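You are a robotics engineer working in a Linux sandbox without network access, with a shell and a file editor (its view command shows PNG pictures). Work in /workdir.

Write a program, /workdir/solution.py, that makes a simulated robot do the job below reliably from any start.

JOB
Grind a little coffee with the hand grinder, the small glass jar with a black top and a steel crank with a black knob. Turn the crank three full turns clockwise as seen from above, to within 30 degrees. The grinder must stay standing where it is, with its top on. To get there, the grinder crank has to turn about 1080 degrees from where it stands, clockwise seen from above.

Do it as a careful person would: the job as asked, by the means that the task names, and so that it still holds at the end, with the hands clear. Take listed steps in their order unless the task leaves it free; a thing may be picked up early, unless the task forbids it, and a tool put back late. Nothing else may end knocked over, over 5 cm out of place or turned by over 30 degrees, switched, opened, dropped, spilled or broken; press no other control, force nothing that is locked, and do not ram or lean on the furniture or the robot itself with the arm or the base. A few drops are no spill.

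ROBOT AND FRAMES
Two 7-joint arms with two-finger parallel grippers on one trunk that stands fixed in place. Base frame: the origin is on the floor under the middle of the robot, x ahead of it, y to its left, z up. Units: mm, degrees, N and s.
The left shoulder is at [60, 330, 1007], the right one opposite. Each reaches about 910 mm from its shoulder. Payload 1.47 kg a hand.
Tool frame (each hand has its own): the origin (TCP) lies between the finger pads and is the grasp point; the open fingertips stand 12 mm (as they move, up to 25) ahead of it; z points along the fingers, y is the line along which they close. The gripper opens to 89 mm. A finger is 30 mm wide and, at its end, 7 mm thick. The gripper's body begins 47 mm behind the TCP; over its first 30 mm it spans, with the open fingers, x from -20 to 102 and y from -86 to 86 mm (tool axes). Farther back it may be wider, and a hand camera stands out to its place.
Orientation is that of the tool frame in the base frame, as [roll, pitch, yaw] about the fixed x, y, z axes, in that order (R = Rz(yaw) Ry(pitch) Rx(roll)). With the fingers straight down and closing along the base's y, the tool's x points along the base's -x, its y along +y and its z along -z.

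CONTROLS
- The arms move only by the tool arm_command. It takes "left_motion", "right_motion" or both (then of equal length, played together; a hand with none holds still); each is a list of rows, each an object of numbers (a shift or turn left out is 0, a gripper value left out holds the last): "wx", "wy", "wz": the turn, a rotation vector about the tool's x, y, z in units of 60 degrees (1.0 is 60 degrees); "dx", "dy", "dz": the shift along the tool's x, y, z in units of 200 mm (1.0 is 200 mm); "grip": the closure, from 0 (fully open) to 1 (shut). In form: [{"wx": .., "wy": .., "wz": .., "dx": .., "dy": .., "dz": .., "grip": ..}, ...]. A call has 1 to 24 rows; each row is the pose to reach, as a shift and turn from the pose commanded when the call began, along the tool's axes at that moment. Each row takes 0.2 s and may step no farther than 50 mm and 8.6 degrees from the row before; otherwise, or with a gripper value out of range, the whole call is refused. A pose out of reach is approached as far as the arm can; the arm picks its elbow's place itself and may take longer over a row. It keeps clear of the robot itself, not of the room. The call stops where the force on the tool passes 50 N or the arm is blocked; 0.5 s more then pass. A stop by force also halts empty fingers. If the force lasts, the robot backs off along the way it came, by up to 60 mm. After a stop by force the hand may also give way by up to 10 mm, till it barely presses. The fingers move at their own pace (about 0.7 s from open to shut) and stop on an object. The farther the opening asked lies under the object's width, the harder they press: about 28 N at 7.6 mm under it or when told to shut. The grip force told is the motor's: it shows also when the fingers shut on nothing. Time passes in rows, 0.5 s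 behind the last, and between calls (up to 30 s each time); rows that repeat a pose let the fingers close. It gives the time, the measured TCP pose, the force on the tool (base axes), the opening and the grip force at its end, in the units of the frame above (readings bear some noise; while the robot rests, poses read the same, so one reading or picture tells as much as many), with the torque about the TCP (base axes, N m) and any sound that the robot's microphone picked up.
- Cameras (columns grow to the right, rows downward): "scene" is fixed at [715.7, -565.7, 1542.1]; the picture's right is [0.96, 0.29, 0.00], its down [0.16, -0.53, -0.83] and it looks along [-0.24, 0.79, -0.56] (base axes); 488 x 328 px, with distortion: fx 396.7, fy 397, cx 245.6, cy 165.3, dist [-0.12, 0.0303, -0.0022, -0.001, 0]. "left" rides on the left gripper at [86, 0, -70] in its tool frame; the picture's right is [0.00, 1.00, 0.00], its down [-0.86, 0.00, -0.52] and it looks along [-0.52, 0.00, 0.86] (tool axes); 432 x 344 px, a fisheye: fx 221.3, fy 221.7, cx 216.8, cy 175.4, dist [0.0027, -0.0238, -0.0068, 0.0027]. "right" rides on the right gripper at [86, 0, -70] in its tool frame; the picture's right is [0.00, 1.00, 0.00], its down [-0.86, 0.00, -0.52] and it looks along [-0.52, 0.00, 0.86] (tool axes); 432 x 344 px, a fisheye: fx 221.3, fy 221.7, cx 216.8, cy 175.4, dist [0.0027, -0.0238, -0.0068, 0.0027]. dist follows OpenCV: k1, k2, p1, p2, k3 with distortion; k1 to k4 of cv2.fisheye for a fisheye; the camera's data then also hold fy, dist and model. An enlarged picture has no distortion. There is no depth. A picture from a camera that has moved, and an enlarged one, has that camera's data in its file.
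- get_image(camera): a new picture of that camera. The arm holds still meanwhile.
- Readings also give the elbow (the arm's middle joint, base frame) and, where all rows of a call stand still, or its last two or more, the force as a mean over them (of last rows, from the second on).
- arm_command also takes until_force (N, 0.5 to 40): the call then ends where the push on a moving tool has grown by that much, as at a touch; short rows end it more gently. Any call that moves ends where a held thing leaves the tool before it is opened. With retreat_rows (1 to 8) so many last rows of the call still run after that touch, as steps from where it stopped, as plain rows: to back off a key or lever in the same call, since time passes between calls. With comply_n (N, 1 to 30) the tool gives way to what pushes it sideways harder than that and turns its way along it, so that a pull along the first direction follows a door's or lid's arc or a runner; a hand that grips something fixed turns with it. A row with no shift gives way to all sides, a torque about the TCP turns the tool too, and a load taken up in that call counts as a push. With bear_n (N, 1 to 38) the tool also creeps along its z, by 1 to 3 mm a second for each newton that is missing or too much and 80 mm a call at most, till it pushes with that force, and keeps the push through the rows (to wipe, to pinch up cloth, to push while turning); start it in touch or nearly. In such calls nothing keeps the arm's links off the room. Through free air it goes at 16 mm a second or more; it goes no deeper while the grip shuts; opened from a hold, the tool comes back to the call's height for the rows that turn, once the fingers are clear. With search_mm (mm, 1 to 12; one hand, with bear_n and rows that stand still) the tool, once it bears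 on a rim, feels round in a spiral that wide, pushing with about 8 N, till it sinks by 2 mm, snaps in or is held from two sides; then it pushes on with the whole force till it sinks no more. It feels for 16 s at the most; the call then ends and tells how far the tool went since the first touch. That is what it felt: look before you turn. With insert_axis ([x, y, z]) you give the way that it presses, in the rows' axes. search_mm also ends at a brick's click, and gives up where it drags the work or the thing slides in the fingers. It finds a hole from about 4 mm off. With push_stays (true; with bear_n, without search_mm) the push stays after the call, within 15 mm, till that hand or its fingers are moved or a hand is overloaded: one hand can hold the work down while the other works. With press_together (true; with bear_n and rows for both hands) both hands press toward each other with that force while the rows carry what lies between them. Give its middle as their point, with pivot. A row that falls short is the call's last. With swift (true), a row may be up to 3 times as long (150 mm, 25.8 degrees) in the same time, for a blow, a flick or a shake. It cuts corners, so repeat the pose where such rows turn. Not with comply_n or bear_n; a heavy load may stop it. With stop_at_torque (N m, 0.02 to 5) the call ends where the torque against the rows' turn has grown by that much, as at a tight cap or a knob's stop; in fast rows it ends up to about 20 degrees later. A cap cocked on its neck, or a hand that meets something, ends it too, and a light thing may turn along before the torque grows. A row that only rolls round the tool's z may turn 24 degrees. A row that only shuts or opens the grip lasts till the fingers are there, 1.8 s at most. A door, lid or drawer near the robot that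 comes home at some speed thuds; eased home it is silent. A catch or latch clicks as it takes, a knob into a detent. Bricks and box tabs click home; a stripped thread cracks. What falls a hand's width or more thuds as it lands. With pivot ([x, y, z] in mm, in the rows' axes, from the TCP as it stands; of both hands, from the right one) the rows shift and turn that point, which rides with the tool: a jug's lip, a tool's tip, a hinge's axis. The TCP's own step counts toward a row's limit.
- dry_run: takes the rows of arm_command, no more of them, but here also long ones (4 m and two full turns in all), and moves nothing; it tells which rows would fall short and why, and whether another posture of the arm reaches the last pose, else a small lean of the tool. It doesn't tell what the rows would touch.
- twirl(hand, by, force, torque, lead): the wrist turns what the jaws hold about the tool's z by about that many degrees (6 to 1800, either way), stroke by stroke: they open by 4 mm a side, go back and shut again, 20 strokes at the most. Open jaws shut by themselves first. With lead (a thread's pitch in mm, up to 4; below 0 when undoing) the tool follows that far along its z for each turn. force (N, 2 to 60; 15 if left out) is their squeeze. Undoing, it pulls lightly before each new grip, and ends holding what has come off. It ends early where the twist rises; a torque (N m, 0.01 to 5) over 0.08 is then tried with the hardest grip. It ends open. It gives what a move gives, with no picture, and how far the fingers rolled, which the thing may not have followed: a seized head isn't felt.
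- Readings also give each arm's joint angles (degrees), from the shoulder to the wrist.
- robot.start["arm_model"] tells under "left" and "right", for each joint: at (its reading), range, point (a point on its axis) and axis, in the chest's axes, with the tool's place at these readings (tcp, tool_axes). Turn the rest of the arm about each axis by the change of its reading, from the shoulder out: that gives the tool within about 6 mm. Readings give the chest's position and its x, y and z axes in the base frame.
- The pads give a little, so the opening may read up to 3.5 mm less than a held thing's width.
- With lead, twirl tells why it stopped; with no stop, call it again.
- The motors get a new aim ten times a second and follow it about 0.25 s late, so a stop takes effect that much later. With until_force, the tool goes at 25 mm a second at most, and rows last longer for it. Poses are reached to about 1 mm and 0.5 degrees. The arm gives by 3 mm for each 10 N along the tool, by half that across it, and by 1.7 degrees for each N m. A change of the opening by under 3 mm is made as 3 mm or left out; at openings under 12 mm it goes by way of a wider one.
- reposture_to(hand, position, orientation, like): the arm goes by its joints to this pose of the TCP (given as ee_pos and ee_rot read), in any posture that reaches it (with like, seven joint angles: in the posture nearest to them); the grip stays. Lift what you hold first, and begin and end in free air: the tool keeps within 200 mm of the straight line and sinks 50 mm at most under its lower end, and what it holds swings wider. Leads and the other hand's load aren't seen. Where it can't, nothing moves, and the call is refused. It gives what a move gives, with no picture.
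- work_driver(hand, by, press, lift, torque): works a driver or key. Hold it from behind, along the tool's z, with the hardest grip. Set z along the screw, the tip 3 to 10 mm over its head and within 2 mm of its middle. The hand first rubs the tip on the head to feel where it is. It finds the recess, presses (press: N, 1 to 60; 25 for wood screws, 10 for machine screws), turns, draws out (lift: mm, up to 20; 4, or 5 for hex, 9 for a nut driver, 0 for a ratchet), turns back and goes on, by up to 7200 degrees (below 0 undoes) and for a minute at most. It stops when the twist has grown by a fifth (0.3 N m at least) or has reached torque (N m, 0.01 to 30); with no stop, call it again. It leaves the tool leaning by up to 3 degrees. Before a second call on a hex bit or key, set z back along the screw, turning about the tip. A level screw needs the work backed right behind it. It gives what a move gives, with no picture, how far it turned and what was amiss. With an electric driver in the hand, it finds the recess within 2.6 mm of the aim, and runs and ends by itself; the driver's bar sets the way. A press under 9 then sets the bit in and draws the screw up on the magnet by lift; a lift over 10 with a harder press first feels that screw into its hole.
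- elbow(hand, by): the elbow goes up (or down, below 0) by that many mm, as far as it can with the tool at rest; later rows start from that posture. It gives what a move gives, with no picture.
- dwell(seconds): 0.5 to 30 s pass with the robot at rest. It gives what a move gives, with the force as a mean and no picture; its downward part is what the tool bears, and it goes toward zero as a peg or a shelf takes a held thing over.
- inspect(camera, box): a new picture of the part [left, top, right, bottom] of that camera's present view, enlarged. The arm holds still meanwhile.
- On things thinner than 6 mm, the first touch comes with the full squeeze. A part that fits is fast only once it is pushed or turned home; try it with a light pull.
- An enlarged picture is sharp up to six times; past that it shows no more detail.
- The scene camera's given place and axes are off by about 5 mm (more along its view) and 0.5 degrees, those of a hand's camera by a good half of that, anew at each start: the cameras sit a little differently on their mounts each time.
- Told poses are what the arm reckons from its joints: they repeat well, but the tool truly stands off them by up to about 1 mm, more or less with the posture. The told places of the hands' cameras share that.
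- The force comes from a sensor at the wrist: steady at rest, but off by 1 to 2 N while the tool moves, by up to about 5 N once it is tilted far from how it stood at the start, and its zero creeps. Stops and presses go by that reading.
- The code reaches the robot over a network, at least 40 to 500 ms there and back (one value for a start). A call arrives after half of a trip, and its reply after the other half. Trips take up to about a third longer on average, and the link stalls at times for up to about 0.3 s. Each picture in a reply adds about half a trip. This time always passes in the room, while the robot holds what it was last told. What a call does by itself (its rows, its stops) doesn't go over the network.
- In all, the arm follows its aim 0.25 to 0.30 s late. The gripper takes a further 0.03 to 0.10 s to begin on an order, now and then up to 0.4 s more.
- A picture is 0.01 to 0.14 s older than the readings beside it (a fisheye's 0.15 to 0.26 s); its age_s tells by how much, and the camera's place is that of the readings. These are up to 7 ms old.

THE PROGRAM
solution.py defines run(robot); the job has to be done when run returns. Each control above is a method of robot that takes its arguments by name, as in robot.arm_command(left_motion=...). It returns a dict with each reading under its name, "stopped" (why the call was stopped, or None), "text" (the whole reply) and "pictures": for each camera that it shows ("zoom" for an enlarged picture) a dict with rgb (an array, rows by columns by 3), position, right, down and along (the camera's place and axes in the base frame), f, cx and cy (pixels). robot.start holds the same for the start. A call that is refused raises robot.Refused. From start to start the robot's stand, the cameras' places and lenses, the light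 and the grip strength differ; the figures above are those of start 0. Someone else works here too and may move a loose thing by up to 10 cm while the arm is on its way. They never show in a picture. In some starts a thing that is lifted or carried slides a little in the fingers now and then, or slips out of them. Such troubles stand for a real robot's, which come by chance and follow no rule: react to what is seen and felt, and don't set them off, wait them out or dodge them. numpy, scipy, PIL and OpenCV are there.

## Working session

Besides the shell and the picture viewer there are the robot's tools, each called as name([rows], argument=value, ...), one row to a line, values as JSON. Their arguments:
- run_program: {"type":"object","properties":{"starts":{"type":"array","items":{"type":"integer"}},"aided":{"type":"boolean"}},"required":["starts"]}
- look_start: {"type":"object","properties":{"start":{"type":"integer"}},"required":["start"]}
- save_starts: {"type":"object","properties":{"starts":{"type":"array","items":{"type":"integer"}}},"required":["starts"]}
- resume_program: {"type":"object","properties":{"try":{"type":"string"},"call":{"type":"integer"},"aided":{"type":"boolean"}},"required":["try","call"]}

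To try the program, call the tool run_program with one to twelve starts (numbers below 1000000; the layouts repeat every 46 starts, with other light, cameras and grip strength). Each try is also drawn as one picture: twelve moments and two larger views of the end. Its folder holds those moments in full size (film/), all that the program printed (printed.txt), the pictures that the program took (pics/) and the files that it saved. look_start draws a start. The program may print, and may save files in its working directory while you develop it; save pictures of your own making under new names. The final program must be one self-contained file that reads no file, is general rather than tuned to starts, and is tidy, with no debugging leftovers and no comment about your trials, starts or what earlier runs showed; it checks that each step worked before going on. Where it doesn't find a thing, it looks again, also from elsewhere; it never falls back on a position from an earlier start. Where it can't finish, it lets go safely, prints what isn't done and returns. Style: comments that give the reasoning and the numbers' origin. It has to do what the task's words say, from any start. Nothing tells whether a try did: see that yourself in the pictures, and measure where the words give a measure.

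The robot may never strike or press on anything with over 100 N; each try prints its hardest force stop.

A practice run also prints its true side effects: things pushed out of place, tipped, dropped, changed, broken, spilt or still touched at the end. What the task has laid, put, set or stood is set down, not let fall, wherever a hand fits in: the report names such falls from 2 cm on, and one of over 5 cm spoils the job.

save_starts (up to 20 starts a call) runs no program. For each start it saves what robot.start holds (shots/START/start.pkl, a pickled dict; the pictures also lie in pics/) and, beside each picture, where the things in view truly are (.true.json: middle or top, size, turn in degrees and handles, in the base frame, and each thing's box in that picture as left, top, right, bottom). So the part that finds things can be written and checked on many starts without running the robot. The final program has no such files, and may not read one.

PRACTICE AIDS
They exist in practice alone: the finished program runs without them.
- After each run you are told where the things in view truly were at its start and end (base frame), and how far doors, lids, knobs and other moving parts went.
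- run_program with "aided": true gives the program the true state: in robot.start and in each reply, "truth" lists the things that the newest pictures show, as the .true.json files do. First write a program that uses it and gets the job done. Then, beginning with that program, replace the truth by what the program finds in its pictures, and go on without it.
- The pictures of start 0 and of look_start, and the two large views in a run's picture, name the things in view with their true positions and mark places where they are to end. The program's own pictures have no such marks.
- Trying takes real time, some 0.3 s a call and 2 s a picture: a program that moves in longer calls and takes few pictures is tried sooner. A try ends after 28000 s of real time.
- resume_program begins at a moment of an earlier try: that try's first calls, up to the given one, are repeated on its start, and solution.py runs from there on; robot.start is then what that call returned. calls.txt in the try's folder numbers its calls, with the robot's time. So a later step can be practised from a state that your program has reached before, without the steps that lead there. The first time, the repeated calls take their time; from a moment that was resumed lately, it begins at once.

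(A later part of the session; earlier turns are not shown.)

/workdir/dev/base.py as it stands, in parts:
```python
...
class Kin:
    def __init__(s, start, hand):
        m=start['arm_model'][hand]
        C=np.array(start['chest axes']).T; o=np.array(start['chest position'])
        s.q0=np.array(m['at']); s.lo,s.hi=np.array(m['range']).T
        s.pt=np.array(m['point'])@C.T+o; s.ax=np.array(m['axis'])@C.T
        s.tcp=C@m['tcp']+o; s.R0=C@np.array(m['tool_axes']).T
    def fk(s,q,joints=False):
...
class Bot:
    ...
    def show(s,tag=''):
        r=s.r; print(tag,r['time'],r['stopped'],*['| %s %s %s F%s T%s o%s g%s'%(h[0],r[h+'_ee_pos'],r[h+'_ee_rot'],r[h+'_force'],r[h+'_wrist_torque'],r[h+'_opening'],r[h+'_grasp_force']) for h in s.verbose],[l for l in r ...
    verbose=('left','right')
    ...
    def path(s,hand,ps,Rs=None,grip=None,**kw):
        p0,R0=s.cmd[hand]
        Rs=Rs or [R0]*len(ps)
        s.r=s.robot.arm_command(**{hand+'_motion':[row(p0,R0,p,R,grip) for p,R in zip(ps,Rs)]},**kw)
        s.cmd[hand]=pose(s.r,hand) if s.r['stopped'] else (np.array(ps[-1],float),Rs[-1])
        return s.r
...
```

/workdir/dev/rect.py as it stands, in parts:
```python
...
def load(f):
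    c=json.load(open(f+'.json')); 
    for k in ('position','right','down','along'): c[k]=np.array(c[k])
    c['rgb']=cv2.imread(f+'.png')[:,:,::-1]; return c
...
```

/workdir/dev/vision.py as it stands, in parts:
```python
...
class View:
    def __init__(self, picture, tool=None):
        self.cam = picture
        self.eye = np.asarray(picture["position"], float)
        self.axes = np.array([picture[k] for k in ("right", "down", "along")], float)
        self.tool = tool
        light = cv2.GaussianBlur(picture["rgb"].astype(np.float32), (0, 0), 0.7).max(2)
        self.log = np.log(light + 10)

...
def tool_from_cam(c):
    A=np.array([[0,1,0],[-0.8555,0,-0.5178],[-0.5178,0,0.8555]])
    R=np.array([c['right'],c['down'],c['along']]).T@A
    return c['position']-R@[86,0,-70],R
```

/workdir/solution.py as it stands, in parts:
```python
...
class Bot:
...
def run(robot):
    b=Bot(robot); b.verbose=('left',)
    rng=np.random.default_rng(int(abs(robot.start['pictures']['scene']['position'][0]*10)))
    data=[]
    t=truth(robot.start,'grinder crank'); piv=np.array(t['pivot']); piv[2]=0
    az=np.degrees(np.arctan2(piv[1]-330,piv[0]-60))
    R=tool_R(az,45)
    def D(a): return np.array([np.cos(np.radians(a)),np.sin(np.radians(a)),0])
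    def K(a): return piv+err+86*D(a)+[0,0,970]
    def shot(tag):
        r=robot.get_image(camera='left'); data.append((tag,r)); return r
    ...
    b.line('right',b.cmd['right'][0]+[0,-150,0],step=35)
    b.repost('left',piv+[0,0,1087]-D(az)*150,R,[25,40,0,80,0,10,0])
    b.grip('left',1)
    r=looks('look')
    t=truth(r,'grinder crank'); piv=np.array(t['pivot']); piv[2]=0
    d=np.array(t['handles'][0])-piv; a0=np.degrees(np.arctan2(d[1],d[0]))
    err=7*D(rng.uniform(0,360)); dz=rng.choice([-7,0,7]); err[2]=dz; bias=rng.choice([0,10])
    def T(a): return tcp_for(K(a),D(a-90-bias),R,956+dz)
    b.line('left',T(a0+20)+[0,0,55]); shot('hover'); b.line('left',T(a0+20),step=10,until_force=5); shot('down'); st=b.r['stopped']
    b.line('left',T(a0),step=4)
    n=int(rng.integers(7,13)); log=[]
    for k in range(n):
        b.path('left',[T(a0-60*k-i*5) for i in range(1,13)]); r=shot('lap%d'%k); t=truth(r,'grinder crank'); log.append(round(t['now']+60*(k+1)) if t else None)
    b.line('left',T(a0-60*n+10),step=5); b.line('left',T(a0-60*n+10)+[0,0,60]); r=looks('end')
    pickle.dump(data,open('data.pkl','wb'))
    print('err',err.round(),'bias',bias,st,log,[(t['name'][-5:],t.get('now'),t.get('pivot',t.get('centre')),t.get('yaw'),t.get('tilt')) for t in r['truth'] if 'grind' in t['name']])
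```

View /tmp/a.png

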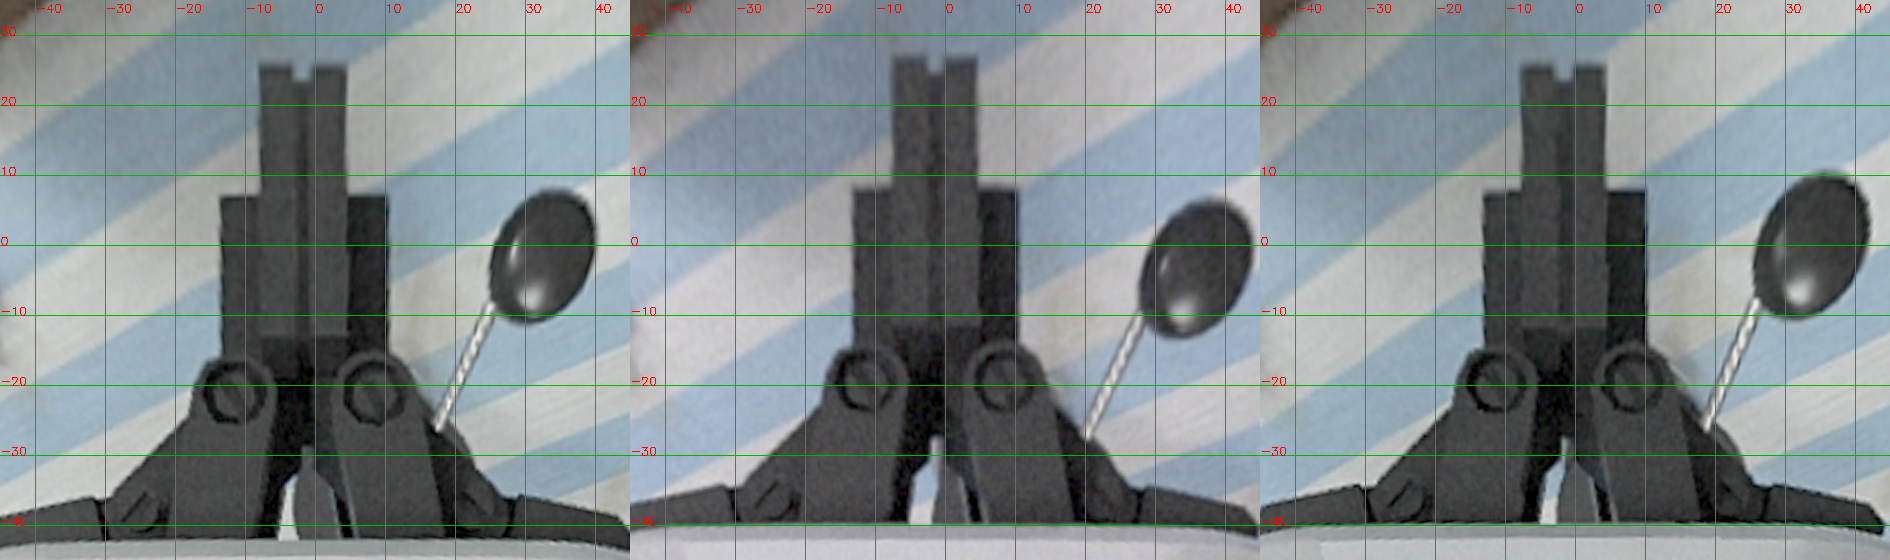

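```bash
cd /workdir; cat > dev/main.py <<'E'
"""Turn the crank of a hand coffee grinder three full turns clockwise.

The crank needs well under 1 N at its knob, less than it takes to slide or tip
the grinder. So one hand, with its fingers shut, leads the knob round from
behind, as a finger winds a dial. A grip on the knob would pass every error of
the path on to the loose grinder; a push leaves it free to stand. The other
hand stays away: on the jar, its camera would stand in the crank's way.

The hand's camera finds the lid and the knob, watches that they keep their
places on the way round, and measures the crank again at the end.

Units are mm, degrees and N. Angles about the vertical count counter-clockwise
from the base's x, so a clockwise turn is negative.
"""

import cv2
import numpy as np
from scipy.ndimage import map_coordinates
from scipy.spatial.transform import Rotation

TURN = -1080.0
TURN_TOLERANCE = 10.0  # a third of what the job allows

# The grinder, measured on enlarged side views. Its place, called "lid" below,
# is the middle of the lid's rim, and heights count from there.
LID_R = 41.0
COLUMN = ((0, LID_R), (-30, 36), (-65, 38), (-95, 41), (-128, 41))  # (height, radius) down to the foot
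CRANK_R = 86.0  # from the axis to the knob
KNOB_R = 13.5
KNOB_UP = 41.0  # the knob's widest place

# The shut fingers in the tool frame, measured likewise: pads and their outer
# ribs as boxes, and the hand's outline as its camera sees it on the plane of
# the pads' upper face (z, half width).
PAD_X, TIP_Z = 15.5, 25.0
FINGER_BOXES = (((-PAD_X, -7, -15), (PAD_X, 7, TIP_Z)), ((-8, -14, -15), (8, 14, 16)))
OUTLINE_Z = (-40, -39, -36, -21, -18, 5, 6, 22)
OUTLINE_HALF = (300, 45, 30, 16, 11.7, 11.7, 6.1, 6.1)

# The fingers' lowest edge runs this far under the knob's widest place: low
# enough not to ride over it, and not so low as to hook under its bulge.
TIP_BELOW_KNOB = 13.0
# Steep fingers push level in every direction, but straight down the arm does
# not reach across the table. Under 25 degrees the hand would brush the hub.
SLOPES = np.arange(45.0, 24.0, -1.0)
# Elbow up, wrist unrolled, camera on top and so clear of the grinder.
POSTURE = [25.0, 0.0, 0.0, 120.0, 0.0, 15.0, 0.0]

BACK_OFF = 22.0  # degrees behind the knob for going down and up: a gap of 30 mm
HOVER = 55.0  # lifts the fingertips 30 mm over the knob's top
ARC_STEP = 5.0  # per row; the chord strays 0.1 mm from the circle
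ARC_PER_LOOK = 45.0
TOUCH = 6.0  # stops a move near the grinder; the reading is off by up to 2 N in motion

# Where the grinder is sought: the space at table height that the arms can work in.
SEARCH_MIDDLE, SEARCH_REACH = (690, 0, 950), (240, 360, 108)
# Places high over that space to look again from, two at a time for depth.
LOOKOUTS = (((470, 130, 1200), (470, -70, 1200)), ((600, -110, 1170), (600, 190, 1170)))
# Close views as (ahead, left, up) of the lid. The first shows the crank's whole
# circle past the fingers; the others look down from both sides, for the height.
CLOSE_VIEWS = ((-130, 0, 180), (-10, 100, 120), (-10, -100, 120))

# Scores run from 0 (no likeness) to 1 (a perfect match).
COLUMN_MIN, RIM_MIN, KNOB_MIN = 0.42, 0.5, 0.35
VISIBLE_MIN = 0.3  # share of an outline that has to be in sight to judge it

UP = np.array([0.0, 0.0, 1.0])


class Trouble(Exception):
    """The job can't go on."""


def heading(degrees):
    """Level unit vector, or vectors, at this angle about the vertical."""
    a = np.radians(degrees)
    return np.stack([np.cos(a), np.sin(a), np.zeros_like(a)], -1)


def spokes(count):
    return heading(np.arange(count) * 360.0 / count)


def unit(v):
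    return v / np.linalg.norm(v, axis=-1, keepdims=True)


def wrapped(degrees):
    return (degrees + 180.0) % 360.0 - 180.0


# ---------------------------------------------------------------- seeing


class View:
    """One picture, read at the places where points of the room fall in it."""

    def __init__(self, picture, tool=None):
        """tool is the pose of the shut hand that carries the camera, if its outline is to be left out."""
        self.camera = picture
        self.tool = tool
        self.eye = np.array(picture["position"], float)
        self.axes = np.array([picture[k] for k in ("right", "down", "along")], float)
        # Only black is dark in all three colours, and differences of the
        # logarithm don't depend on how bright the light is.
        smooth = cv2.GaussianBlur(picture["rgb"].astype(np.float32), (0, 0), 0.7)
        self.light = np.log(smooth.max(axis=2) + 10)

    def read(self, points):
        """Brightness at the points, and whether they lie in the picture."""
        x, y, z = np.moveaxis((points - self.eye) @ self.axes.T, -1, 0)
        off_axis = np.arctan2(np.hypot(x, y), z)
        k = self.camera["dist"]
        if self.camera["model"] == "fisheye":
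            t = off_axis ** 2
            s = off_axis * (1 + t * (k[0] + t * (k[1] + t * (k[2] + t * k[3]))))
            s = s / np.maximum(np.hypot(x, y), 1e-9)
            u, v = x * s, y * s
        else:
            x, y = x / np.maximum(z, 1), y / np.maximum(z, 1)
            t = x * x + y * y
            s = 1 + t * (k[0] + t * (k[1] + t * k[4]))
            u = x * s + 2 * k[2] * x * y + k[3] * (t + 2 * x * x)
            v = y * s + 2 * k[3] * x * y + k[2] * (t + 2 * y * y)
        u = u * self.camera["f"] + self.camera["cx"]
        v = v * self.camera["fy"] + self.camera["cy"]
        rows, columns = self.light.shape
        # The fisheye's picture turns black some 60 degrees off its axis.
        inside = (off_axis < np.radians(58)) & (u > 1) & (u < columns - 2) & (v > 1) & (v < rows - 2)
        return map_coordinates(self.light, [v, u], order=1, mode="nearest"), inside

    def behind_hand(self, points):
        """Whether the camera's own hand hides the points, with 3 to 4 mm to spare."""
        if self.tool is None:
            return np.zeros(points.shape[:-1], bool)
        tcp, axes = self.tool
        eye, ray = (self.eye - tcp) @ axes, (points - self.eye) @ axes
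        hit = eye + ray * (PAD_X - eye[0]) / np.minimum(ray[..., :1], -1e-6)
        half = np.interp(hit[..., 2] - 4, OUTLINE_Z, OUTLINE_HALF, right=-np.inf)
        return abs(hit[..., 1]) < half + 3

    def on_column(self, points, lids):
        """Whether the lines of sight through the points meet the grinder's body."""
        ray = points - self.eye
        meets = np.zeros(points.shape[:-1], bool)
        for height, radius in COLUMN:
            t = (lids[..., 2:] + height - self.eye[2]) / np.minimum(ray[..., 2:], -1e-6)
            miss = (self.eye + ray * t - lids)[..., :2]
            meets |= (miss ** 2).sum(-1) < radius ** 2
        return meets

    def both_sides(self, inner, outer, lids):
        """Brightness just inside and just outside an outline, each with the mask of what counts."""
        dark, dark_ok = self.read(inner)
        light, light_ok = self.read(outer)
        dark_ok &= ~self.behind_hand(inner)
        light_ok &= ~self.behind_hand(outer) & ~self.on_column(outer, lids)
        return dark, dark_ok, light, light_ok

    def column(self, lids, band):
        """Score of an evenly dark upright column on a lighter ground, for each place.

        It is close to the correlation with such a template. It takes in the
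        whole body, as the collar alone looks much like the lid.
        """
        lids = lids[:, None]
        inner, outer = (lids + np.concatenate([spokes(12) * (r + side) + UP * h for h, r in COLUMN])
                        for side in (-band, band))
        dark, dark_ok, light, light_ok = self.both_sides(inner, outer, lids)
        contrast, spread = 0.0, 0.1  # the floor under the spread keeps faint shading from scoring
        for sign, value, ok in ((-1, dark, dark_ok), (1, light, light_ok)):
            weight = ok / (ok.sum(1, keepdims=True) + 1e-9)
            mean = (value * weight).sum(1)
            contrast = contrast + sign * mean
            spread = spread + ((value - mean[:, None]) ** 2 * weight).sum(1)
        return contrast / np.sqrt(contrast ** 2 + 2 * spread) * dark_ok.mean(1) * light_ok.any(1)

    def edge(self, inner, outer, lids):
        """Strength of a dark-to-light outline, and the share of it that is in sight.

        A twofold step in brightness (0.7 in the logarithm) counts nearly in full.
        """
        dark, dark_ok, light, light_ok = self.both_sides(inner, outer, lids)
        ok = dark_ok & light_ok
        return (np.tanh((light - dark) / 0.7) * ok).mean(-1), ok.mean(-1)

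    def rim(self, lids, band):
        """The edge measure of the lid's rim, for each place."""
        lids = lids[:, None]
        return self.edge(lids + spokes(36) * (LID_R - band), lids + spokes(36) * (LID_R + band), lids)

    def knob(self, lid, angles, band=3.5):
        """The edge measure of the knob, round as seen from above, for each crank angle."""
        knobs = (lid + CRANK_R * heading(angles) + KNOB_UP * UP)[:, None]
        sight = unit(knobs - self.eye)
        across = unit(np.cross(sight, self.axes[1]))
        c, s, _ = spokes(24).T[..., None]
        ring = c * across + s * np.cross(sight, across)
        return self.edge(knobs + ring * (KNOB_R - band), knobs + ring * (KNOB_R + band), lid)


def pooled(edges):
    """One score from the edge measures of some views; the 0.1 marks down a glimpse."""
    strength, visible = np.mean(edges, axis=0)
    return strength / (visible + 0.1)


def best_place(score, middle, reach, step):
    """The best point of a grid round the middle, and its score."""
    sides = [m + step * np.arange(-(r // step), r // step + 1) for m, r in zip(middle, reach)]
    places = np.stack(np.meshgrid(*sides), -1).reshape(-1, 3)
    parts = np.array_split(places, len(places) // 4000 + 1)  # to save memory
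    scores = np.concatenate([score(part) for part in parts])
    return places[scores.argmax()], scores.max()


def find_column(views, middle, reach, step):
    """The grinder's rough place, or None."""
    lid, score = best_place(lambda p: np.mean([v.column(p, 0.75 * step) for v in views], axis=0),
                            middle, reach, step)
    return lid if score >= COLUMN_MIN else None


def fit_lid(views, guess):
    """The lid's exact place near the guess, or None unless all views agree on it."""
    lid = find_column(views, guess, (32, 32, 24), 8)
    if lid is None:
        return None
    for reach, step, band in ((12, 3, 4.0), (3, 1, 2.5)):
        lid, _ = best_place(lambda p: pooled([v.rim(p, band) for v in views]), lid, [reach] * 3, step)
    return lid if all(pooled([v.rim(lid[None], 3.0)])[0] >= RIM_MIN for v in views) else None


def fit_crank(views, lid):
    """The crank's angle, or None unless one place on its circle stands out."""
    angles = np.arange(-180.0, 180.0)
    scores = pooled([v.knob(lid, angles) for v in views])
    angle = angles[scores.argmax()]
    rival = scores[abs(wrapped(angles - angle)) > 25].max()  # more than a knob's width away
    return angle if scores.max() >= max(KNOB_MIN, 1.5 * rival) else None


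def fit_mount(views):
    """How far the hand's camera sits from its told place, in the tool frame.

    It is off by some 3 mm, and the shut fingertips, whose place is known,
    appear shifted the other way. Along the line of sight this shows nothing.
    """
    tip_z, tip_half, rib_half = OUTLINE_Z[-1], OUTLINE_HALF[-1], OUTLINE_HALF[-3]
    marks = [((y, tip_z), (0, 2.0)) for y in (-4, -3, 3, 4)]  # (y, z) of an edge, and a step out of it
    for side in (-1, 1):
        marks += [((side * tip_half, z), (side * 1.2, 0)) for z in (11, 15, 19)]
        marks += [((side * rib_half, z), (side * 1.2, 0)) for z in (-10, -5, 0)]
    on = np.array([(PAD_X, *place) for place, _ in marks])
    out = np.array([(0, *step) for _, step in marks])

    def score(shifts):
        steps = []
        for view in views:
            tcp, axes = view.tool
            dark, light = (view.read(tcp + (on + s * out + shifts[:, None]) @ axes.T)[0] for s in (-1, 1))
            steps.append(np.tanh((light - dark) / 0.7).mean(1))
        return np.mean(steps, axis=0)

    shift, match = best_place(score, (0, 0, 0), (0, 9, 15), 0.5)
    if match < RIM_MIN:
        return np.zeros(3)
    tcp, axes = views[0].tool
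    sight = unit(np.array([PAD_X, 0, tip_z]) - (views[0].eye - tcp) @ axes)
    return sight * (shift @ sight) - shift


def in_place(view, lid, angle):
    """Whether the lid and the knob are where they should be: True, False, or None if hidden."""
    def verdict(edges, least):
        if np.median(edges[1]) < VISIBLE_MIN:
            return None
        return bool(pooled([edges]).max() >= least)

    # The path bears errors of some 7 mm, and 12 degrees are 18 mm at the knob.
    near = lid + np.concatenate([spokes(8) * r for r in (0, 2.5, 5)])
    return (verdict(view.rim(near, 3.0), RIM_MIN),
            verdict(view.knob(lid, angle + np.arange(-12.0, 13.0)), KNOB_MIN))


# ---------------------------------------------------------------- moving


def tool_axes(bearing, slope):
    """Tool axes, as columns, for fingers that point this way and this far down, camera on top."""
    z = heading(bearing) * np.cos(np.radians(slope)) - UP * np.sin(np.radians(slope))
    y = heading(bearing - 90.0)
    return np.stack([np.cross(y, z), y, z], axis=1)


def pushing_tcp(knob, way, bearing, slope):
    """Where the TCP stands when the shut fingers touch the knob from behind to push it this way."""
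    axes = tool_axes(bearing, slope)
    # The middle of the fingers' level section at the knob's height goes on the
    # knob's tangent, so the push is as little sideways as their shape allows.
    tan = np.tan(np.radians(slope))
    middle = axes @ (-PAD_X, 0, TIP_Z) + TIP_BELOW_KNOB * (UP + heading(bearing) * (tan - 1 / tan) / 2)
    ahead = middle + np.arange(0, 80, 0.2)[:, None] * way
    local = ahead @ axes
    gap = np.min([np.linalg.norm(local - np.clip(local, *box), axis=1) for box in FINGER_BOXES], axis=0)
    return knob - ahead[np.argmax(gap >= KNOB_R)]


class Arm:
    """One arm, moved by poses (TCP, tool axes) in the base frame."""

    def __init__(self, robot, side):
        self.robot, self.side = robot, side
        self.note(robot.start)
        model = robot.start["arm_model"][side]
        shoulder, elbow, wrist = (np.array(model["point"][i]) for i in (0, 3, 4))
        self.shoulder = robot.start["chest position"] + shoulder @ np.array(robot.start["chest axes"])
        # 15 mm short of the full stretch, where the elbow would have to whip round.
        self.stretch = np.linalg.norm(elbow - shoulder) + np.linalg.norm(wrist - elbow) - 15
        x, y, z = np.array(model["tool_axes"]) @ (wrist - model["tcp"])
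        self.wrist = np.array([-np.hypot(x, y), 0, z])  # in the tool frame, in POSTURE

    def note(self, reply):
        self.tcp = np.array(reply[self.side + "_ee_pos"], float)
        self.axes = Rotation.from_euler("xyz", reply[self.side + "_ee_rot"], degrees=True).as_matrix()
        self.opening = reply[self.side + "_opening"]

    def bearing(self, place):
        x, y, _ = place - self.shoulder
        return np.degrees(np.arctan2(y, x))

    def steepest(self, bearing, tcp_at):
        """The steepest pose in reach; tcp_at gives the TCP for a slope."""
        for slope in SLOPES:
            tcp, axes = tcp_at(slope), tool_axes(bearing, slope)
            if np.linalg.norm(tcp + axes @ self.wrist - self.shoulder) <= self.stretch:
                return tcp, axes
        raise Trouble("the crank's circle is out of reach")

    def command(self, rows, **options):
        reply = self.robot.arm_command(**{self.side + "_motion": rows}, **options)
        self.note(reply)
        return not reply["stopped"]

    def follow(self, poses, **options):
        """Go through the poses on straight lines; True if the last one was reached."""
        steps, (tcp, axes) = [], (self.tcp, self.axes)
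        for to_tcp, to_axes in poses:
            turn = Rotation.from_matrix(axes.T @ to_axes).as_rotvec()
            # Well inside a row's limits of 50 mm and 8.6 degrees.
            count = int(max(np.linalg.norm(to_tcp - tcp) / 30, np.degrees(np.linalg.norm(turn)) / 5)) + 1
            for t in np.arange(1, count + 1) / count:
                steps.append((tcp + (to_tcp - tcp) * t, axes @ Rotation.from_rotvec(turn * t).as_matrix()))
            tcp, axes = to_tcp, to_axes
        for first in range(0, len(steps), 24):
            if not self.command([self.row(*step) for step in steps[first:first + 24]], **options):
                return False
        return np.linalg.norm(self.tcp - tcp) < 5  # poses are reached to about 1 mm

    def row(self, tcp, axes):
        shift = (tcp - self.tcp) @ self.axes / 200
        turn = Rotation.from_matrix(self.axes.T @ axes).as_rotvec(degrees=True) / 60
        return dict(zip(("dx", "dy", "dz", "wx", "wy", "wz"), map(float, (*shift, *turn))))

    def shift(self, by, **options):
        return self.follow([(self.tcp + by, self.axes)], **options)

    def reposture(self, tcp, axes):
        orientation = Rotation.from_matrix(axes).as_euler("xyz", degrees=True)
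        self.note(self.robot.reposture_to(hand=self.side, position=tcp.tolist(),
                                          orientation=orientation.tolist(), like=POSTURE))
        return np.linalg.norm(self.tcp - tcp) < 5

    def shut(self):
        for _ in range(3):
            self.command([{"grip": 1.0}])
            if self.opening < 2:
                return
        raise Trouble("the fingers don't shut")


# ---------------------------------------------------------------- the job


class Job:
    def __init__(self, robot):
        self.robot = robot
        self.arm = None
        self.in_posture = False
        self.mount = np.zeros(3)
        self.lid = None  # the grinder's place as last measured
        self.turned = 0.0  # as far as the pictures have confirmed it

    def choose_arm(self, guess):
        """The nearer arm works; the other steps aside to give it room."""
        arms = [Arm(self.robot, side) for side in ("left", "right")]
        if guess is not None:
            arms.sort(key=lambda arm: np.linalg.norm(guess - arm.shoulder))
        self.arm, idle = arms
        if not idle.shift(np.array([0, np.sign(idle.shoulder[1]) * 150, 0])):
            raise Trouble("the other hand can't step aside")
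        self.arm.shut()

    def view(self):
        picture = self.robot.get_image(camera=self.arm.side)["pictures"][self.arm.side]
        view = View(picture, (self.arm.tcp, self.arm.axes))
        view.eye += self.arm.axes @ self.mount
        return view

    def view_from(self, tcp, bearing):
        """Move through free air, rising first and sinking last, and take a picture."""
        arm = self.arm
        tcp, axes = arm.steepest(bearing, lambda slope: tcp)
        if self.in_posture:
            corner = np.array([*arm.tcp[:2], tcp[2]]) if tcp[2] > arm.tcp[2] else np.array([*tcp[:2], arm.tcp[2]])
            arrived = arm.follow([(corner, axes), (tcp, axes)])
        else:
            arrived = self.in_posture = arm.reposture(tcp, axes)
        if not arrived:
            raise Trouble("the hand can't get to its place for looking")
        return self.view()

    def survey(self, guess):
        """Measure the lid's place and the crank's angle from close by; None if they aren't there."""
        bearing = self.arm.bearing(guess)
        frame = np.array([heading(bearing), heading(bearing + 90.0), UP])
        views, lid = [], guess
        for offset in CLOSE_VIEWS:
            views.append(self.view_from(lid + offset @ frame, bearing))
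            # The hand comes lower only while each picture bears the place out.
            lid = fit_lid(views, lid)
            if lid is None:
                return None
        correction = fit_mount(views)
        self.mount = self.mount + correction
        for view in views:
            view.eye += view.tool[1] @ correction
        lid = fit_lid(views, lid)
        angle = None if lid is None else fit_crank(views, lid)
        return None if angle is None else (lid, angle)

    def search_again(self, lookouts):
        places = np.array(lookouts, float)
        views = [self.view_from(place, self.arm.bearing(place)) for place in places]
        views.append(View(self.robot.get_image(camera="scene")["pictures"]["scene"]))
        return find_column(views, SEARCH_MIDDLE, SEARCH_REACH, 12)

    def locate(self, guess):
        """Update the grinder's place and return the crank's angle, searching anew if need be."""
        found = None if guess is None else self.survey(guess)
        for lookouts in LOOKOUTS * 2:
            if found is None:
                guess = self.search_again(lookouts)
                found = None if guess is None else self.survey(guess)
        if found is None:
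            raise Trouble("no upright grinder with its crank is to be seen")
        self.lid, angle = found
        return angle

    def pushing_pose(self, angle, sense):
        """The pose that touches the knob at this crank angle, to turn it in this sense (+1 or -1)."""
        knob = self.lid + CRANK_R * heading(angle) + KNOB_UP * UP
        bearing = self.arm.bearing(self.lid)
        way = heading(angle + 90.0 * sense)
        return self.arm.steepest(bearing, lambda slope: pushing_tcp(knob, way, bearing, slope))

    def sweep(self, start, end, sense):
        """Lead the fingers along the crank's circle; True if nothing stopped them."""
        count = int(np.ceil(abs(end - start) / ARC_STEP))
        angles = np.linspace(start, end, count + 1)[1:]
        return self.arm.follow([self.pushing_pose(a, sense) for a in angles], until_force=TOUCH)

    def enter(self, angle, sense):
        """Set the fingers down behind the knob. Someone may have moved the grinder, so look on the way."""
        tcp, axes = self.pushing_pose(angle - sense * BACK_OFF, sense)
        for height, options in ((HOVER, {}), (0.0, {"until_force": TOUCH})):
            if not self.arm.follow([(tcp + height * UP, axes)], **options):
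                return False
            seen = in_place(self.view(), self.lid, angle)
            if False in seen or True not in seen:
                return False
        return True

    def push(self, angle, goal):
        """Push the knob toward the goal while all looks right, and take the fingers out.

        Returns the angle at which the knob was last seen and the one it was
        pushed to; it now stands between the two.
        """
        sense = np.sign(goal - angle)
        self.pushing_pose(self.arm.bearing(self.lid), sense)  # the farthest point: is it in reach?
        confirmed = reached = angle
        if self.enter(angle, sense):
            fingers = angle - sense * BACK_OFF
            for target in np.linspace(angle, goal, int(np.ceil(abs(goal - angle) / ARC_PER_LOOK)) + 1)[1:]:
                free = self.sweep(fingers, target, sense)
                fingers = reached = target
                if not free:
                    break
                lid_seen, knob_seen = in_place(self.view(), self.lid, target)
                if knob_seen:
                    confirmed = target
                # The fingers hide the knob for less than half of each turn.
                if lid_seen is False or knob_seen is False or abs(target - confirmed) > 200:
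                    break
            # Back away first: rising beside the knob would rub it or hook it.
            if free:
                self.sweep(fingers, fingers - sense * BACK_OFF, sense)
            else:
                self.arm.shift(-20 * heading(reached + 90.0 * sense), until_force=TOUCH)
        self.lift()
        return confirmed, reached

    def lift(self):
        """Raise the fingers straight up till they are clear of the crank."""
        if self.lid is not None:
            rise = self.lid[2] + CLOSE_VIEWS[-1][2] - self.arm.tcp[2]
            if rise > 5 and not self.arm.shift(rise * UP):
                raise Trouble("the hand can't rise")

    def withdraw(self):
        """Leave the hand well above and before the grinder."""
        self.lift()
        if self.in_posture:
            self.arm.shift(60 * UP - 120 * heading(self.arm.bearing(self.arm.tcp)))

    def grind(self):
        views = [View(picture) for picture in self.robot.start["pictures"].values()]
        guess = find_column(views, SEARCH_MIDDLE, SEARCH_REACH, 12)
        self.choose_arm(guess)
        angle = self.locate(guess)
        stand, setbacks = self.lid, 0
        while abs(TURN - self.turned) > TURN_TOLERANCE:
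            if setbacks > 3:
                raise Trouble("the crank doesn't follow the fingers")
            confirmed, reached = self.push(angle, angle + TURN - self.turned)
            before, left = angle, abs(TURN - self.turned)
            angle = self.locate(self.lid)
            if reached == before:
                stand = self.lid  # untouched: whatever has moved, someone else moved it
            else:
                # A picture gives the angle but for whole turns; the push tells those.
                about = (confirmed + reached) / 2
                self.turned += about + wrapped(angle - about) - before
            setbacks += abs(TURN - self.turned) > left - ARC_PER_LOOK / 2
        # Its height tells that the top is on; 15 mm are well beyond the error of measuring.
        moved = np.linalg.norm(self.lid - stand)
        if moved > 15:
            raise Trouble(f"the grinder now stands {moved:.0f} mm from where it stood")


def run(robot):
    job = Job(robot)
    try:
        job.grind()
        print(f"Done: the crank has turned {-job.turned:.0f} degrees clockwise, and the grinder stands where it stood.")
    except (Trouble, robot.Refused) as why:
        print(f"Not done: {why}. The crank was last measured at {-job.turned:.0f} of {-TURN:.0f} degrees clockwise.")
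    try:
        job.withdraw()
    except (Trouble, robot.Refused) as why:
        print(f"The hand could not be taken clear: {why}.")
E
cat > /tmp/t7.py <<'E'
import sys,glob,pickle,time,json; sys.path.insert(0,'dev')
from main import *
from vision import tool_from_cam
np.set_printoptions(precision=1,suppress=True,linewidth=220)
E=[]
for f in sorted(glob.glob('runs/008*/data.pkl')):
    data=dict(pickle.load(open(f,'rb')))
    V={k:View(r['pictures']['left'],tool_from_cam(r['pictures']['left'])) for k,r in data.items()}
    def tr(k):
        t=[t for t in data[k]['truth'] if 'crank' in t['name']][0]
        return np.array(t['pivot'])-[0,0,10.], -42.2+t['now']
    views=[V['look%d'%i] for i in range(3)]; P,a=tr('look2')
    l1=fit_lid(views[:1],P+[8,-6,-11])
    m=fit_mount(views)
    for v in V.values(): v.eye+=v.tool[1]@m
    l=fit_lid(views,P+[8,-6,-11]); E.append(l-P)
    out=[]
    for k in V:
        if k[:3] in('lap','hov','dow'):
            a=tr(k)[1]; near=l+np.concatenate([spokes(8)*r for r in (0,2.5,5)])
            e1=V[k].rim(near,3.); e2=V[k].knob(l,a+np.arange(-12.,13))
            out.append('%d:%s/%s'%(wrapped(a+23),*['%.2f(%.1f)'%(pooled([e]).max(),np.median(e[1])) if np.median(e[1])>=.3 else '-' for e in (e1,e2)]))
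    print(f[5:16],l1-P,m,l-P,fit_crank(views,l),'\n    ',' '.join(out[:8]))
print(np.mean(E,0),np.std(E,0))
E
python3 /tmp/t7.py
```

```text
008_start0/ [ 0.  4. -1.] [1.7 3.  1.3] [ 0.  0. -1.] -42.0 
     -19:-/0.87(1.0) -19:-/0.88(1.0) -79:-/- -142:0.78(0.8)/- 156:0.82(0.8)/0.81(0.7) 96:0.81(0.8)/0.82(0.8) 40:0.70(0.3)/0.82(0.7) -16:-/0.82(0.5)
008_start1/ [-1.  5.  5.] [0.7 2.5 0.6] [0. 1. 2.] -41.0 
     -19:-/0.87(1.0) -19:-/0.88(1.0) -74:0.68(0.3)/- -131:0.78(0.8)/0.65(0.3) 167:0.81(0.8)/0.81(0.7) 105:0.81(0.8)/0.79(0.7) 39:0.71(0.3)/0.80(0.6) -21:-/-
008_start10 [-2.  1. -1.] [ 2.7 -1.   2. ] [1. 1. 0.] -42.0 
     -19:-/0.88(1.0) -19:-/0.88(1.0) -78:-/- -140:0.64(0.8)/- 158:0.82(0.8)/0.84(0.8) 101:0.81(0.8)/0.84(0.8) 45:0.72(0.3)/0.81(0.5) -12:-/0.83(0.4)
008_start12 [ 1. -3. -2.] [-1.  -3.  -0.7] [ 1.  0. -2.] -42.0 
     -19:-/0.86(1.0) -19:-/0.88(1.0) -76:0.68(0.3)/- -139:0.78(0.8)/- 157:0.82(0.8)/0.82(0.8) 97:0.80(0.8)/0.80(0.8) 41:-/0.81(0.7) -15:-/0.80(0.4)
008_start13 [ 4. -1. -2.] [-1.2  1.  -0.9] [ 2. -1. -3.] -42.0 
     -19:-/0.86(1.0) -19:-/0.86(1.0) -79:0.70(0.4)/- -142:0.76(0.8)/0.77(0.4) 162:0.81(0.8)/0.79(0.6) 109:0.81(0.8)/0.80(0.5) 48:0.72(0.3)/0.78(0.6) -15:-/0.82(0.4)
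008_start14 [3. 1. 1.] [-1.9  1.5 -1.5] [ 1.  1. -1.] -42.0 
     -19:-/0.88(1.0) -19:-/0.88(1.0) -79:0.67(0.3)/- -145:0.77(0.8)/- 155:0.81(0.8)/0.84(0.8) 99:0.82(0.8)/0.83(0.8) 43:0.72(0.3)/0.81(0.8) -14:-/0.83(0.5)
008_start17 [1. 3. 2.] [0.5 0.5 0.4] [1. 2. 2.] -41.0 
     -19:-/0.87(1.0) -19:-/0.89(1.0) -84:0.69(0.4)/- -141:0.76(0.8)/0.73(0.5) 164:0.80(0.8)/0.82(0.7) 105:0.82(0.8)/0.85(0.8) 43:0.72(0.3)/0.80(0.7) -21:-/0.82(0.5)
008_start18 [-2.  0. -2.] [1.4 0.5 1.1] [ 0. -1. -1.] -42.0 
     -19:-/0.87(1.0) -19:-/0.89(1.0) -86:0.68(0.3)/- -135:0.76(0.8)/0.73(0.5) 164:0.81(0.8)/0.83(0.8) 102:0.82(0.8)/0.82(0.8) 39:0.71(0.3)/0.81(0.8) -24:-/0.81(0.4)
008_start2/ [ 6.  1. -2.] [-0.2  3.  -0.2] [ 2. -1.  2.] -42.0 
     -19:-/0.84(1.0) -19:-/0.85(1.0) -81:0.70(0.4)/- -144:0.78(0.8)/- 158:0.82(0.8)/0.83(0.7) 102:0.81(0.8)/0.81(0.8) 45:0.71(0.3)/0.79(0.7) -14:-/0.82(0.5)
008_start20 [2. 1. 4.] [-1.7  1.5 -1.3] [ 2.  0. -2.] -42.0 
     -19:-/0.88(1.0) -19:-/0.88(1.0) -88:0.68(0.3)/- -142:0.78(0.8)/0.78(0.5) 162:0.82(0.8)/0.84(0.6) 104:0.83(0.8)/0.83(0.8) 44:0.74(0.4)/0.79(0.8) -18:-/0.83(0.5)
008_start6/ [ 1. -2. -6.] [ 1.7 -2.5  1.3] [ 1.  1. -1.] -42.0 
     -19:-/0.87(1.0) -19:-/0.88(1.0) -79:-/- -135:0.77(0.8)/- 164:0.81(0.8)/0.84(0.7) 102:0.81(0.8)/0.84(0.8) 36:0.72(0.3)/0.80(0.7) -22:-/0.81(0.4)
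008_start8/ [5. 1. 1.] [-1.7  1.5 -1.3] [1. 0. 2.] -41.0 
     -19:-/0.86(1.0) -19:-/0.87(1.0) -76:0.69(0.3)/- -141:0.77(0.8)/- 161:0.82(0.8)/0.81(0.6) 106:0.82(0.8)/0.79(0.7) 48:0.73(0.3)/0.80(0.6) -13:-/0.82(0.5)
[ 1.   0.2 -0.2] [0.7 0.9 1.7]
```

```bash
cd /workdir; python3 - <<'E'
s=open('dev/main.py').read()
s=s.replace("""                # The fingers hide the knob for less than half of each turn.
                if lid_seen is False or knob_seen is False or abs(target - confirmed) > 200:""","""                # The fingers hide the knob for a third of each turn, not for two.
                if lid_seen is False or knob_seen is False or abs(target - confirmed) > 240:""")
open('dev/main.py','w').write(s)
E
cp dev/main.py solution.py
```

```text
(no output)
```

run_program(starts=[3,1,6,7,5,9])

```text
start 3: the program ran to its end; ended at 122 s after 64 calls; force stops 0; side effects: none; picture: runs/009_start3/film.png
truly, at the start (base frame, mm): grinder crank middle [823.0, 2.0, 963.0], turned to -0.0 degrees (shut 0.0, open 360.0)
truly, at the end (base frame, mm): grinder crank middle [823.0, 3.0, 963.0], turned to -1078.7 degrees (shut 0.0, open 360.0); coffee grinder middle [770.0, 50.0, 906.0], turned -91.0 degrees; grinder jar middle [770.0, 50.0, 836.0], turned -91.0 degrees
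truly, parts that move: grinder crank turns from 0 (shut) to 360 (open) degrees: -0 at the start, -1078.7 to -0 on the way, -1078.7 at the end; stove knob turns from 0 (shut) to 160 (open) degrees: 0 at the start, 0 to 0 on the way, 0 at the end; rice cooker lid turns from 0 (shut) to 86 (open) degrees: 86 at the start, 86 to 86 on the way, 86 at the end
Not done: the hand can't get to its place for looking. The crank was last measured at -0 of 1080 degrees clockwise.

start 1: the program ran to its end; ended at 133 s after 69 calls; force stops 0; side effects: none; picture: runs/009_start1/film.png
truly, at the start (base frame, mm): grinder crank middle [773.0, -47.0, 963.0], turned to -0.0 degrees (shut 0.0, open 360.0)
truly, at the end (base frame, mm): grinder crank middle [774.0, -46.0, 963.0], turned to -1078.2 degrees (shut 0.0, open 360.0); coffee grinder middle [720.0, 0.0, 906.0], turned -91.0 degrees; grinder jar middle [720.0, 0.0, 836.0], turned -91.0 degrees
truly, parts that move: grinder crank turns from 0 (shut) to 360 (open) degrees: -0 at the start, -1078.2 to -0 on the way, -1078.2 at the end; stove knob turns from 0 (shut) to 160 (open) degrees: 0 at the start, 0 to 0 on the way, 0 at the end; rice cooker lid turns from 0 (shut) to 86 (open) degrees: 86 at the start, 86 to 86 on the way, 86 at the end
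Done: the crank has turned 1079 degrees clockwise, and the grinder stands where it stood.

start 6: the program ran to its end; ended at 125 s after 69 calls; force stops 0; side effects: none; picture: runs/009_start6/film.png
truly, at the start (base frame, mm): grinder crank middle [773.0, -47.0, 963.0], turned to -0.0 degrees (shut 0.0, open 360.0)
truly, at the end (base frame, mm): grinder crank middle [773.0, -47.0, 963.0], turned to -1079.2 degrees (shut 0.0, open 360.0); coffee grinder middle [720.0, 0.0, 906.0], turned -91.0 degrees; grinder jar middle [720.0, 0.0, 836.0], turned -91.0 degrees
truly, parts that move: grinder crank turns from 0 (shut) to 360 (open) degrees: -0 at the start, -1079.2 to -0 on the way, -1079.2 at the end; stove knob turns from 0 (shut) to 160 (open) degrees: 0 at the start, 0 to 0 on the way, 0 at the end; rice cooker lid turns from 0 (shut) to 86 (open) degrees: 86 at the start, 86 to 86 on the way, 86 at the end
Done: the crank has turned 1080 degrees clockwise, and the grinder stands where it stood.

start 7: the program ran to its end; ended at 155 s after 69 calls; force stops 0; side effects: none; picture: runs/009_start7/film.png
truly, at the start (base frame, mm): grinder crank middle [773.0, 52.0, 963.0], turned to -0.0 degrees (shut 0.0, open 360.0)
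truly, at the end (base frame, mm): grinder crank middle [773.0, 52.0, 963.0], turned to -1079.5 degrees (shut 0.0, open 360.0); coffee grinder middle [720.0, 100.0, 906.0], turned -91.0 degrees; grinder jar middle [720.0, 100.0, 836.0], turned -91.0 degrees
truly, parts that move: grinder crank turns from 0 (shut) to 360 (open) degrees: -0 at the start, -1079.5 to -0 on the way, -1079.5 at the end; stove knob turns from 0 (shut) to 160 (open) degrees: 0 at the start, 0 to 0 on the way, 0 at the end; rice cooker lid turns from 0 (shut) to 86 (open) degrees: 86 at the start, 86 to 86 on the way, 86 at the end
Done: the crank has turned 1078 degrees clockwise, and the grinder stands where it stood.

start 5: the program ran to its end; ended at 137 s after 69 calls; force stops 0; side effects: none; picture: runs/009_start5/film.png
truly, at the start (base frame, mm): grinder crank middle [723.0, 2.0, 963.0], turned to -0.0 degrees (shut 0.0, open 360.0)
truly, at the end (base frame, mm): grinder crank middle [722.0, 2.0, 963.0], turned to -1079.9 degrees (shut 0.0, open 360.0); coffee grinder middle [670.0, 50.0, 906.0], turned -91.0 degrees; grinder jar middle [670.0, 50.0, 836.0], turned -91.0 degrees
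truly, parts that move: grinder crank turns from 0 (shut) to 360 (open) degrees: -0 at the start, -1079.9 to -0 on the way, -1079.9 at the end; stove knob turns from 0 (shut) to 160 (open) degrees: 0 at the start, 0 to 0 on the way, 0 at the end; rice cooker lid turns from 0 (shut) to 86 (open) degrees: 86 at the start, 86 to 86 on the way, 86 at the end
Done: the crank has turned 1080 degrees clockwise, and the grinder stands where it stood.

start 9: the program ran to its end; ended at 181 s after 97 calls; force stops 0; side effects: none; picture: runs/009_start9/film.png
truly, at the start (base frame, mm): grinder crank middle [773.0, 2.0, 963.0], turned to -0.0 degrees (shut 0.0, open 360.0)
truly, at the end (base frame, mm): grinder crank middle [773.0, 2.0, 963.0], turned to -1079.0 degrees (shut 0.0, open 360.0); coffee grinder middle [720.0, 50.0, 906.0], turned -91.0 degrees; grinder jar middle [720.0, 50.0, 836.0], turned -91.0 degrees
truly, parts that move: grinder crank turns from 0 (shut) to 360 (open) degrees: -0 at the start, -1079 to -0 on the way, -1079 at the end; stove knob turns from 0 (shut) to 160 (open) degrees: 0 at the start, 0 to 0 on the way, 0 at the end; rice cooker lid turns from 0 (shut) to 86 (open) degrees: 86 at the start, 86 to 86 on the way, 86 at the end
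Done: the crank has turned 1078 degrees clockwise, and the grinder stands where it stood.
```

```bash
cd /workdir; tail -8 runs/009_start3/calls.txt; echo; cat runs/009_start9/calls.txt | paste -sd' ' | sed 's/arm_command/A/g; s/get_image/I/g' | fold -w 220; ls runs/009_start9/pics/*.png | wc -l
```

```text
57 111.4 s arm_command
58 111.5 s get_image
59 115.1 s arm_command
60 115.2 s get_image
61 117.3 s arm_command
62 118.8 s arm_command
63 120.4 s arm_command
64 122.2 s arm_command

1 7.6 s A 2 9.1 s A 3 12.9 s reposture_to 4 13.1 s I 5 15.7 s A 6 15.9 s I 7 19.2 s A 8 19.4 s I 9 22.4 s A 10 22.6 s I 11 25.7 s A 12 25.9 s I 13 30.8 s A 14 31.0 s I 15 34.7 s A 16 34.9 s I 17 38.8 s A 18 39.0 s I 19 4
2.8 s A 20 43.0 s I 21 46.6 s A 22 46.8 s I 23 50.5 s A 24 50.6 s I 25 54.6 s A 26 54.8 s I 27 59.2 s A 28 59.4 s I 29 63.0 s A 30 63.2 s I 31 66.9 s A 32 67.1 s I 33 71.0 s A 34 71.2 s I 35 74.8 s A 36 75.0 s I 37 78.5 
s A 38 78.8 s I 39 82.5 s A 40 82.7 s I 41 86.6 s A 42 86.8 s I 43 90.4 s A 44 90.6 s I 45 94.2 s A 46 94.4 s I 47 98.1 s A 48 98.3 s I 49 102.2 s A 50 102.4 s I 51 106.1 s A 52 106.3 s I 53 109.8 s A 54 110.0 s I 55 113
.6 s A 56 113.8 s I 57 117.7 s A 58 117.9 s I 59 121.6 s A 60 121.8 s I 61 124.0 s A 62 125.5 s A 63 128.0 s A 64 128.2 s I 65 130.8 s A 66 131.0 s I 67 133.6 s A 68 133.8 s I 69 136.8 s A 70 137.0 s I 71 140.1 s A 72 14
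0.3 s I 73 144.0 s A 74 144.2 s I 75 146.4 s A 76 147.8 s A 77 150.6 s A 78 150.8 s I 79 153.6 s A 80 153.8 s I 81 157.0 s A 82 157.2 s I 83 159.4 s A 84 159.6 s I 85 163.4 s A 86 163.6 s I 87 166.7 s A 88 166.8 s I 89 1
69.1 s A 90 170.4 s A 91 173.4 s A 92 173.6 s I 93 176.2 s A 94 176.4 s I 95 179.0 s A 96 179.2 s I 97 181.2 s A
47
```

View /workdir/runs/009_start3/film.png

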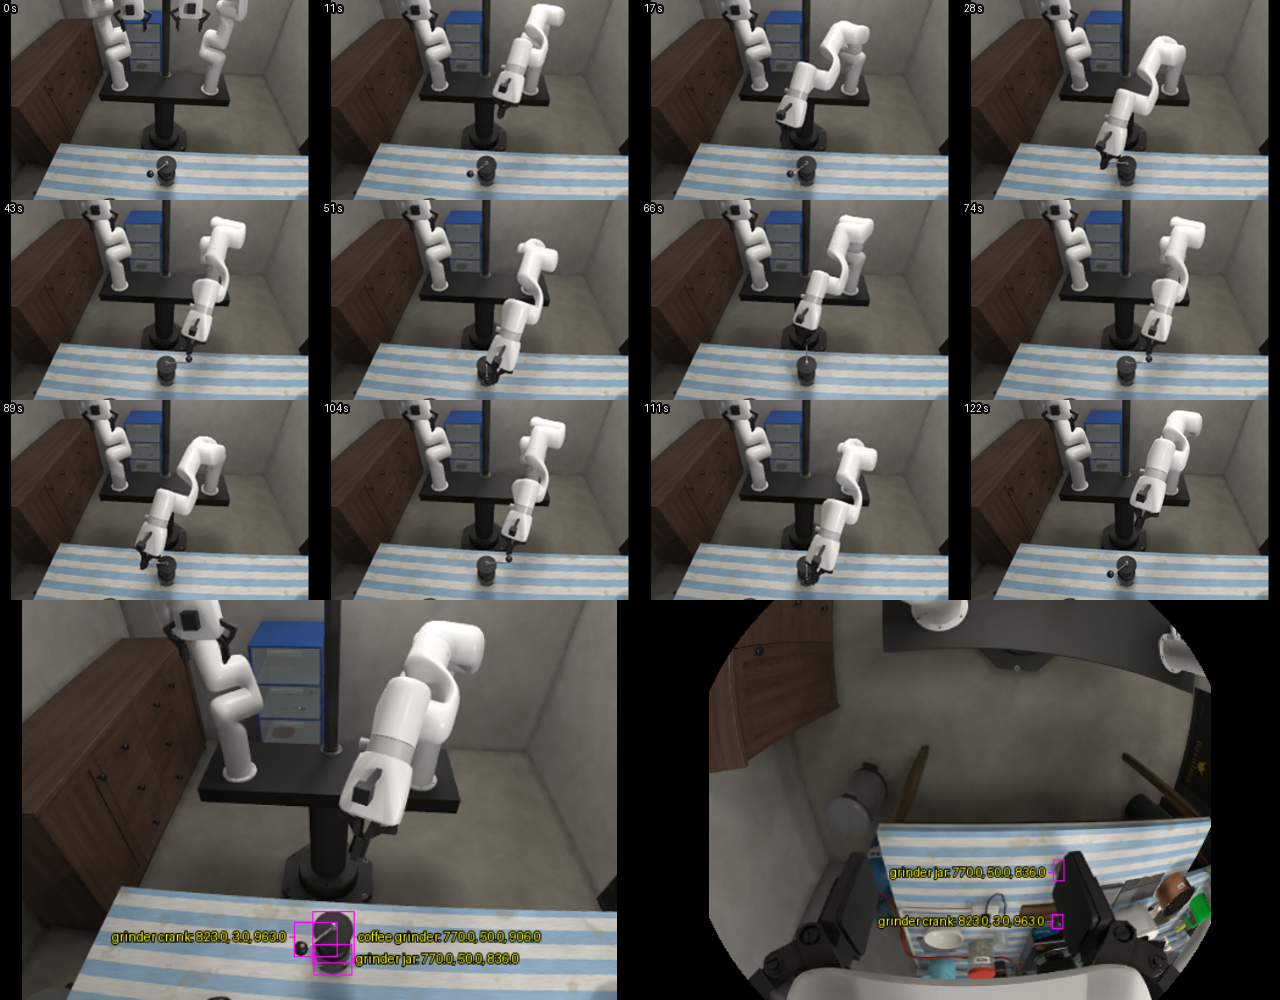

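```bash
cd /workdir; cat > dev/log.py <<'E'


# ---- development logging
np.set_printoptions(precision=1,suppress=True,linewidth=200)
def _wrap(owner,name,fmt):
    f=getattr(owner,name) if not isinstance(owner,dict) else owner[name]
    def g(*a,**k):
        r=f(*a,**k); s=fmt(a,r)
        if s: print(' ',name,s)
        return r
    if isinstance(owner,dict): owner[name]=g
    else: setattr(owner,name,g)
def _inp(a,r):
    v,l,ang=a; near=l+np.concatenate([spokes(8)*q for q in (0,2.5,5)])
    e1=v.rim(near,3.); e2=v.knob(l,ang+np.arange(-12.,13))
    if False in r or VERB: return '%.0f %s '%(ang,r)+' '.join('%.2f(%.2f)'%(pooled([e]).max(),np.median(e[1])) for e in (e1,e2))
VERB=False
_wrap(globals(),'in_place',_inp)
_wrap(globals(),'fit_lid',lambda a,r:'%d views -> None'%len(a[0]) if r is None else '')
_wrap(Job,'survey',lambda a,r:'%s -> %s mount %s'%(a[1],r,a[0].mount))
_wrap(Job,'search_again',lambda a,r:str(r))
_wrap(Job,'push',lambda a,r:'%s %s'%(np.array(a[1:]),np.array(r)))
def _command(self,rows,**o):
    reply=self.robot.arm_command(**{self.side+'_motion':rows},**o); self.note(reply)
    if reply['stopped']: print('  STOP',reply['stopped'],self.tcp,reply[self.side+'_force'],reply[self.side+'_joint angles'])
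    return not reply['stopped']
Arm.command=_command
_wrap(Arm,'follow',lambda a,r:'' if r else 'short: at %s for %s'%(a[0].tcp,[p[0] for p in a[1]][-2:]))
E
cat dev/main.py dev/log.py > solution.py
```

```text
(no output)
```

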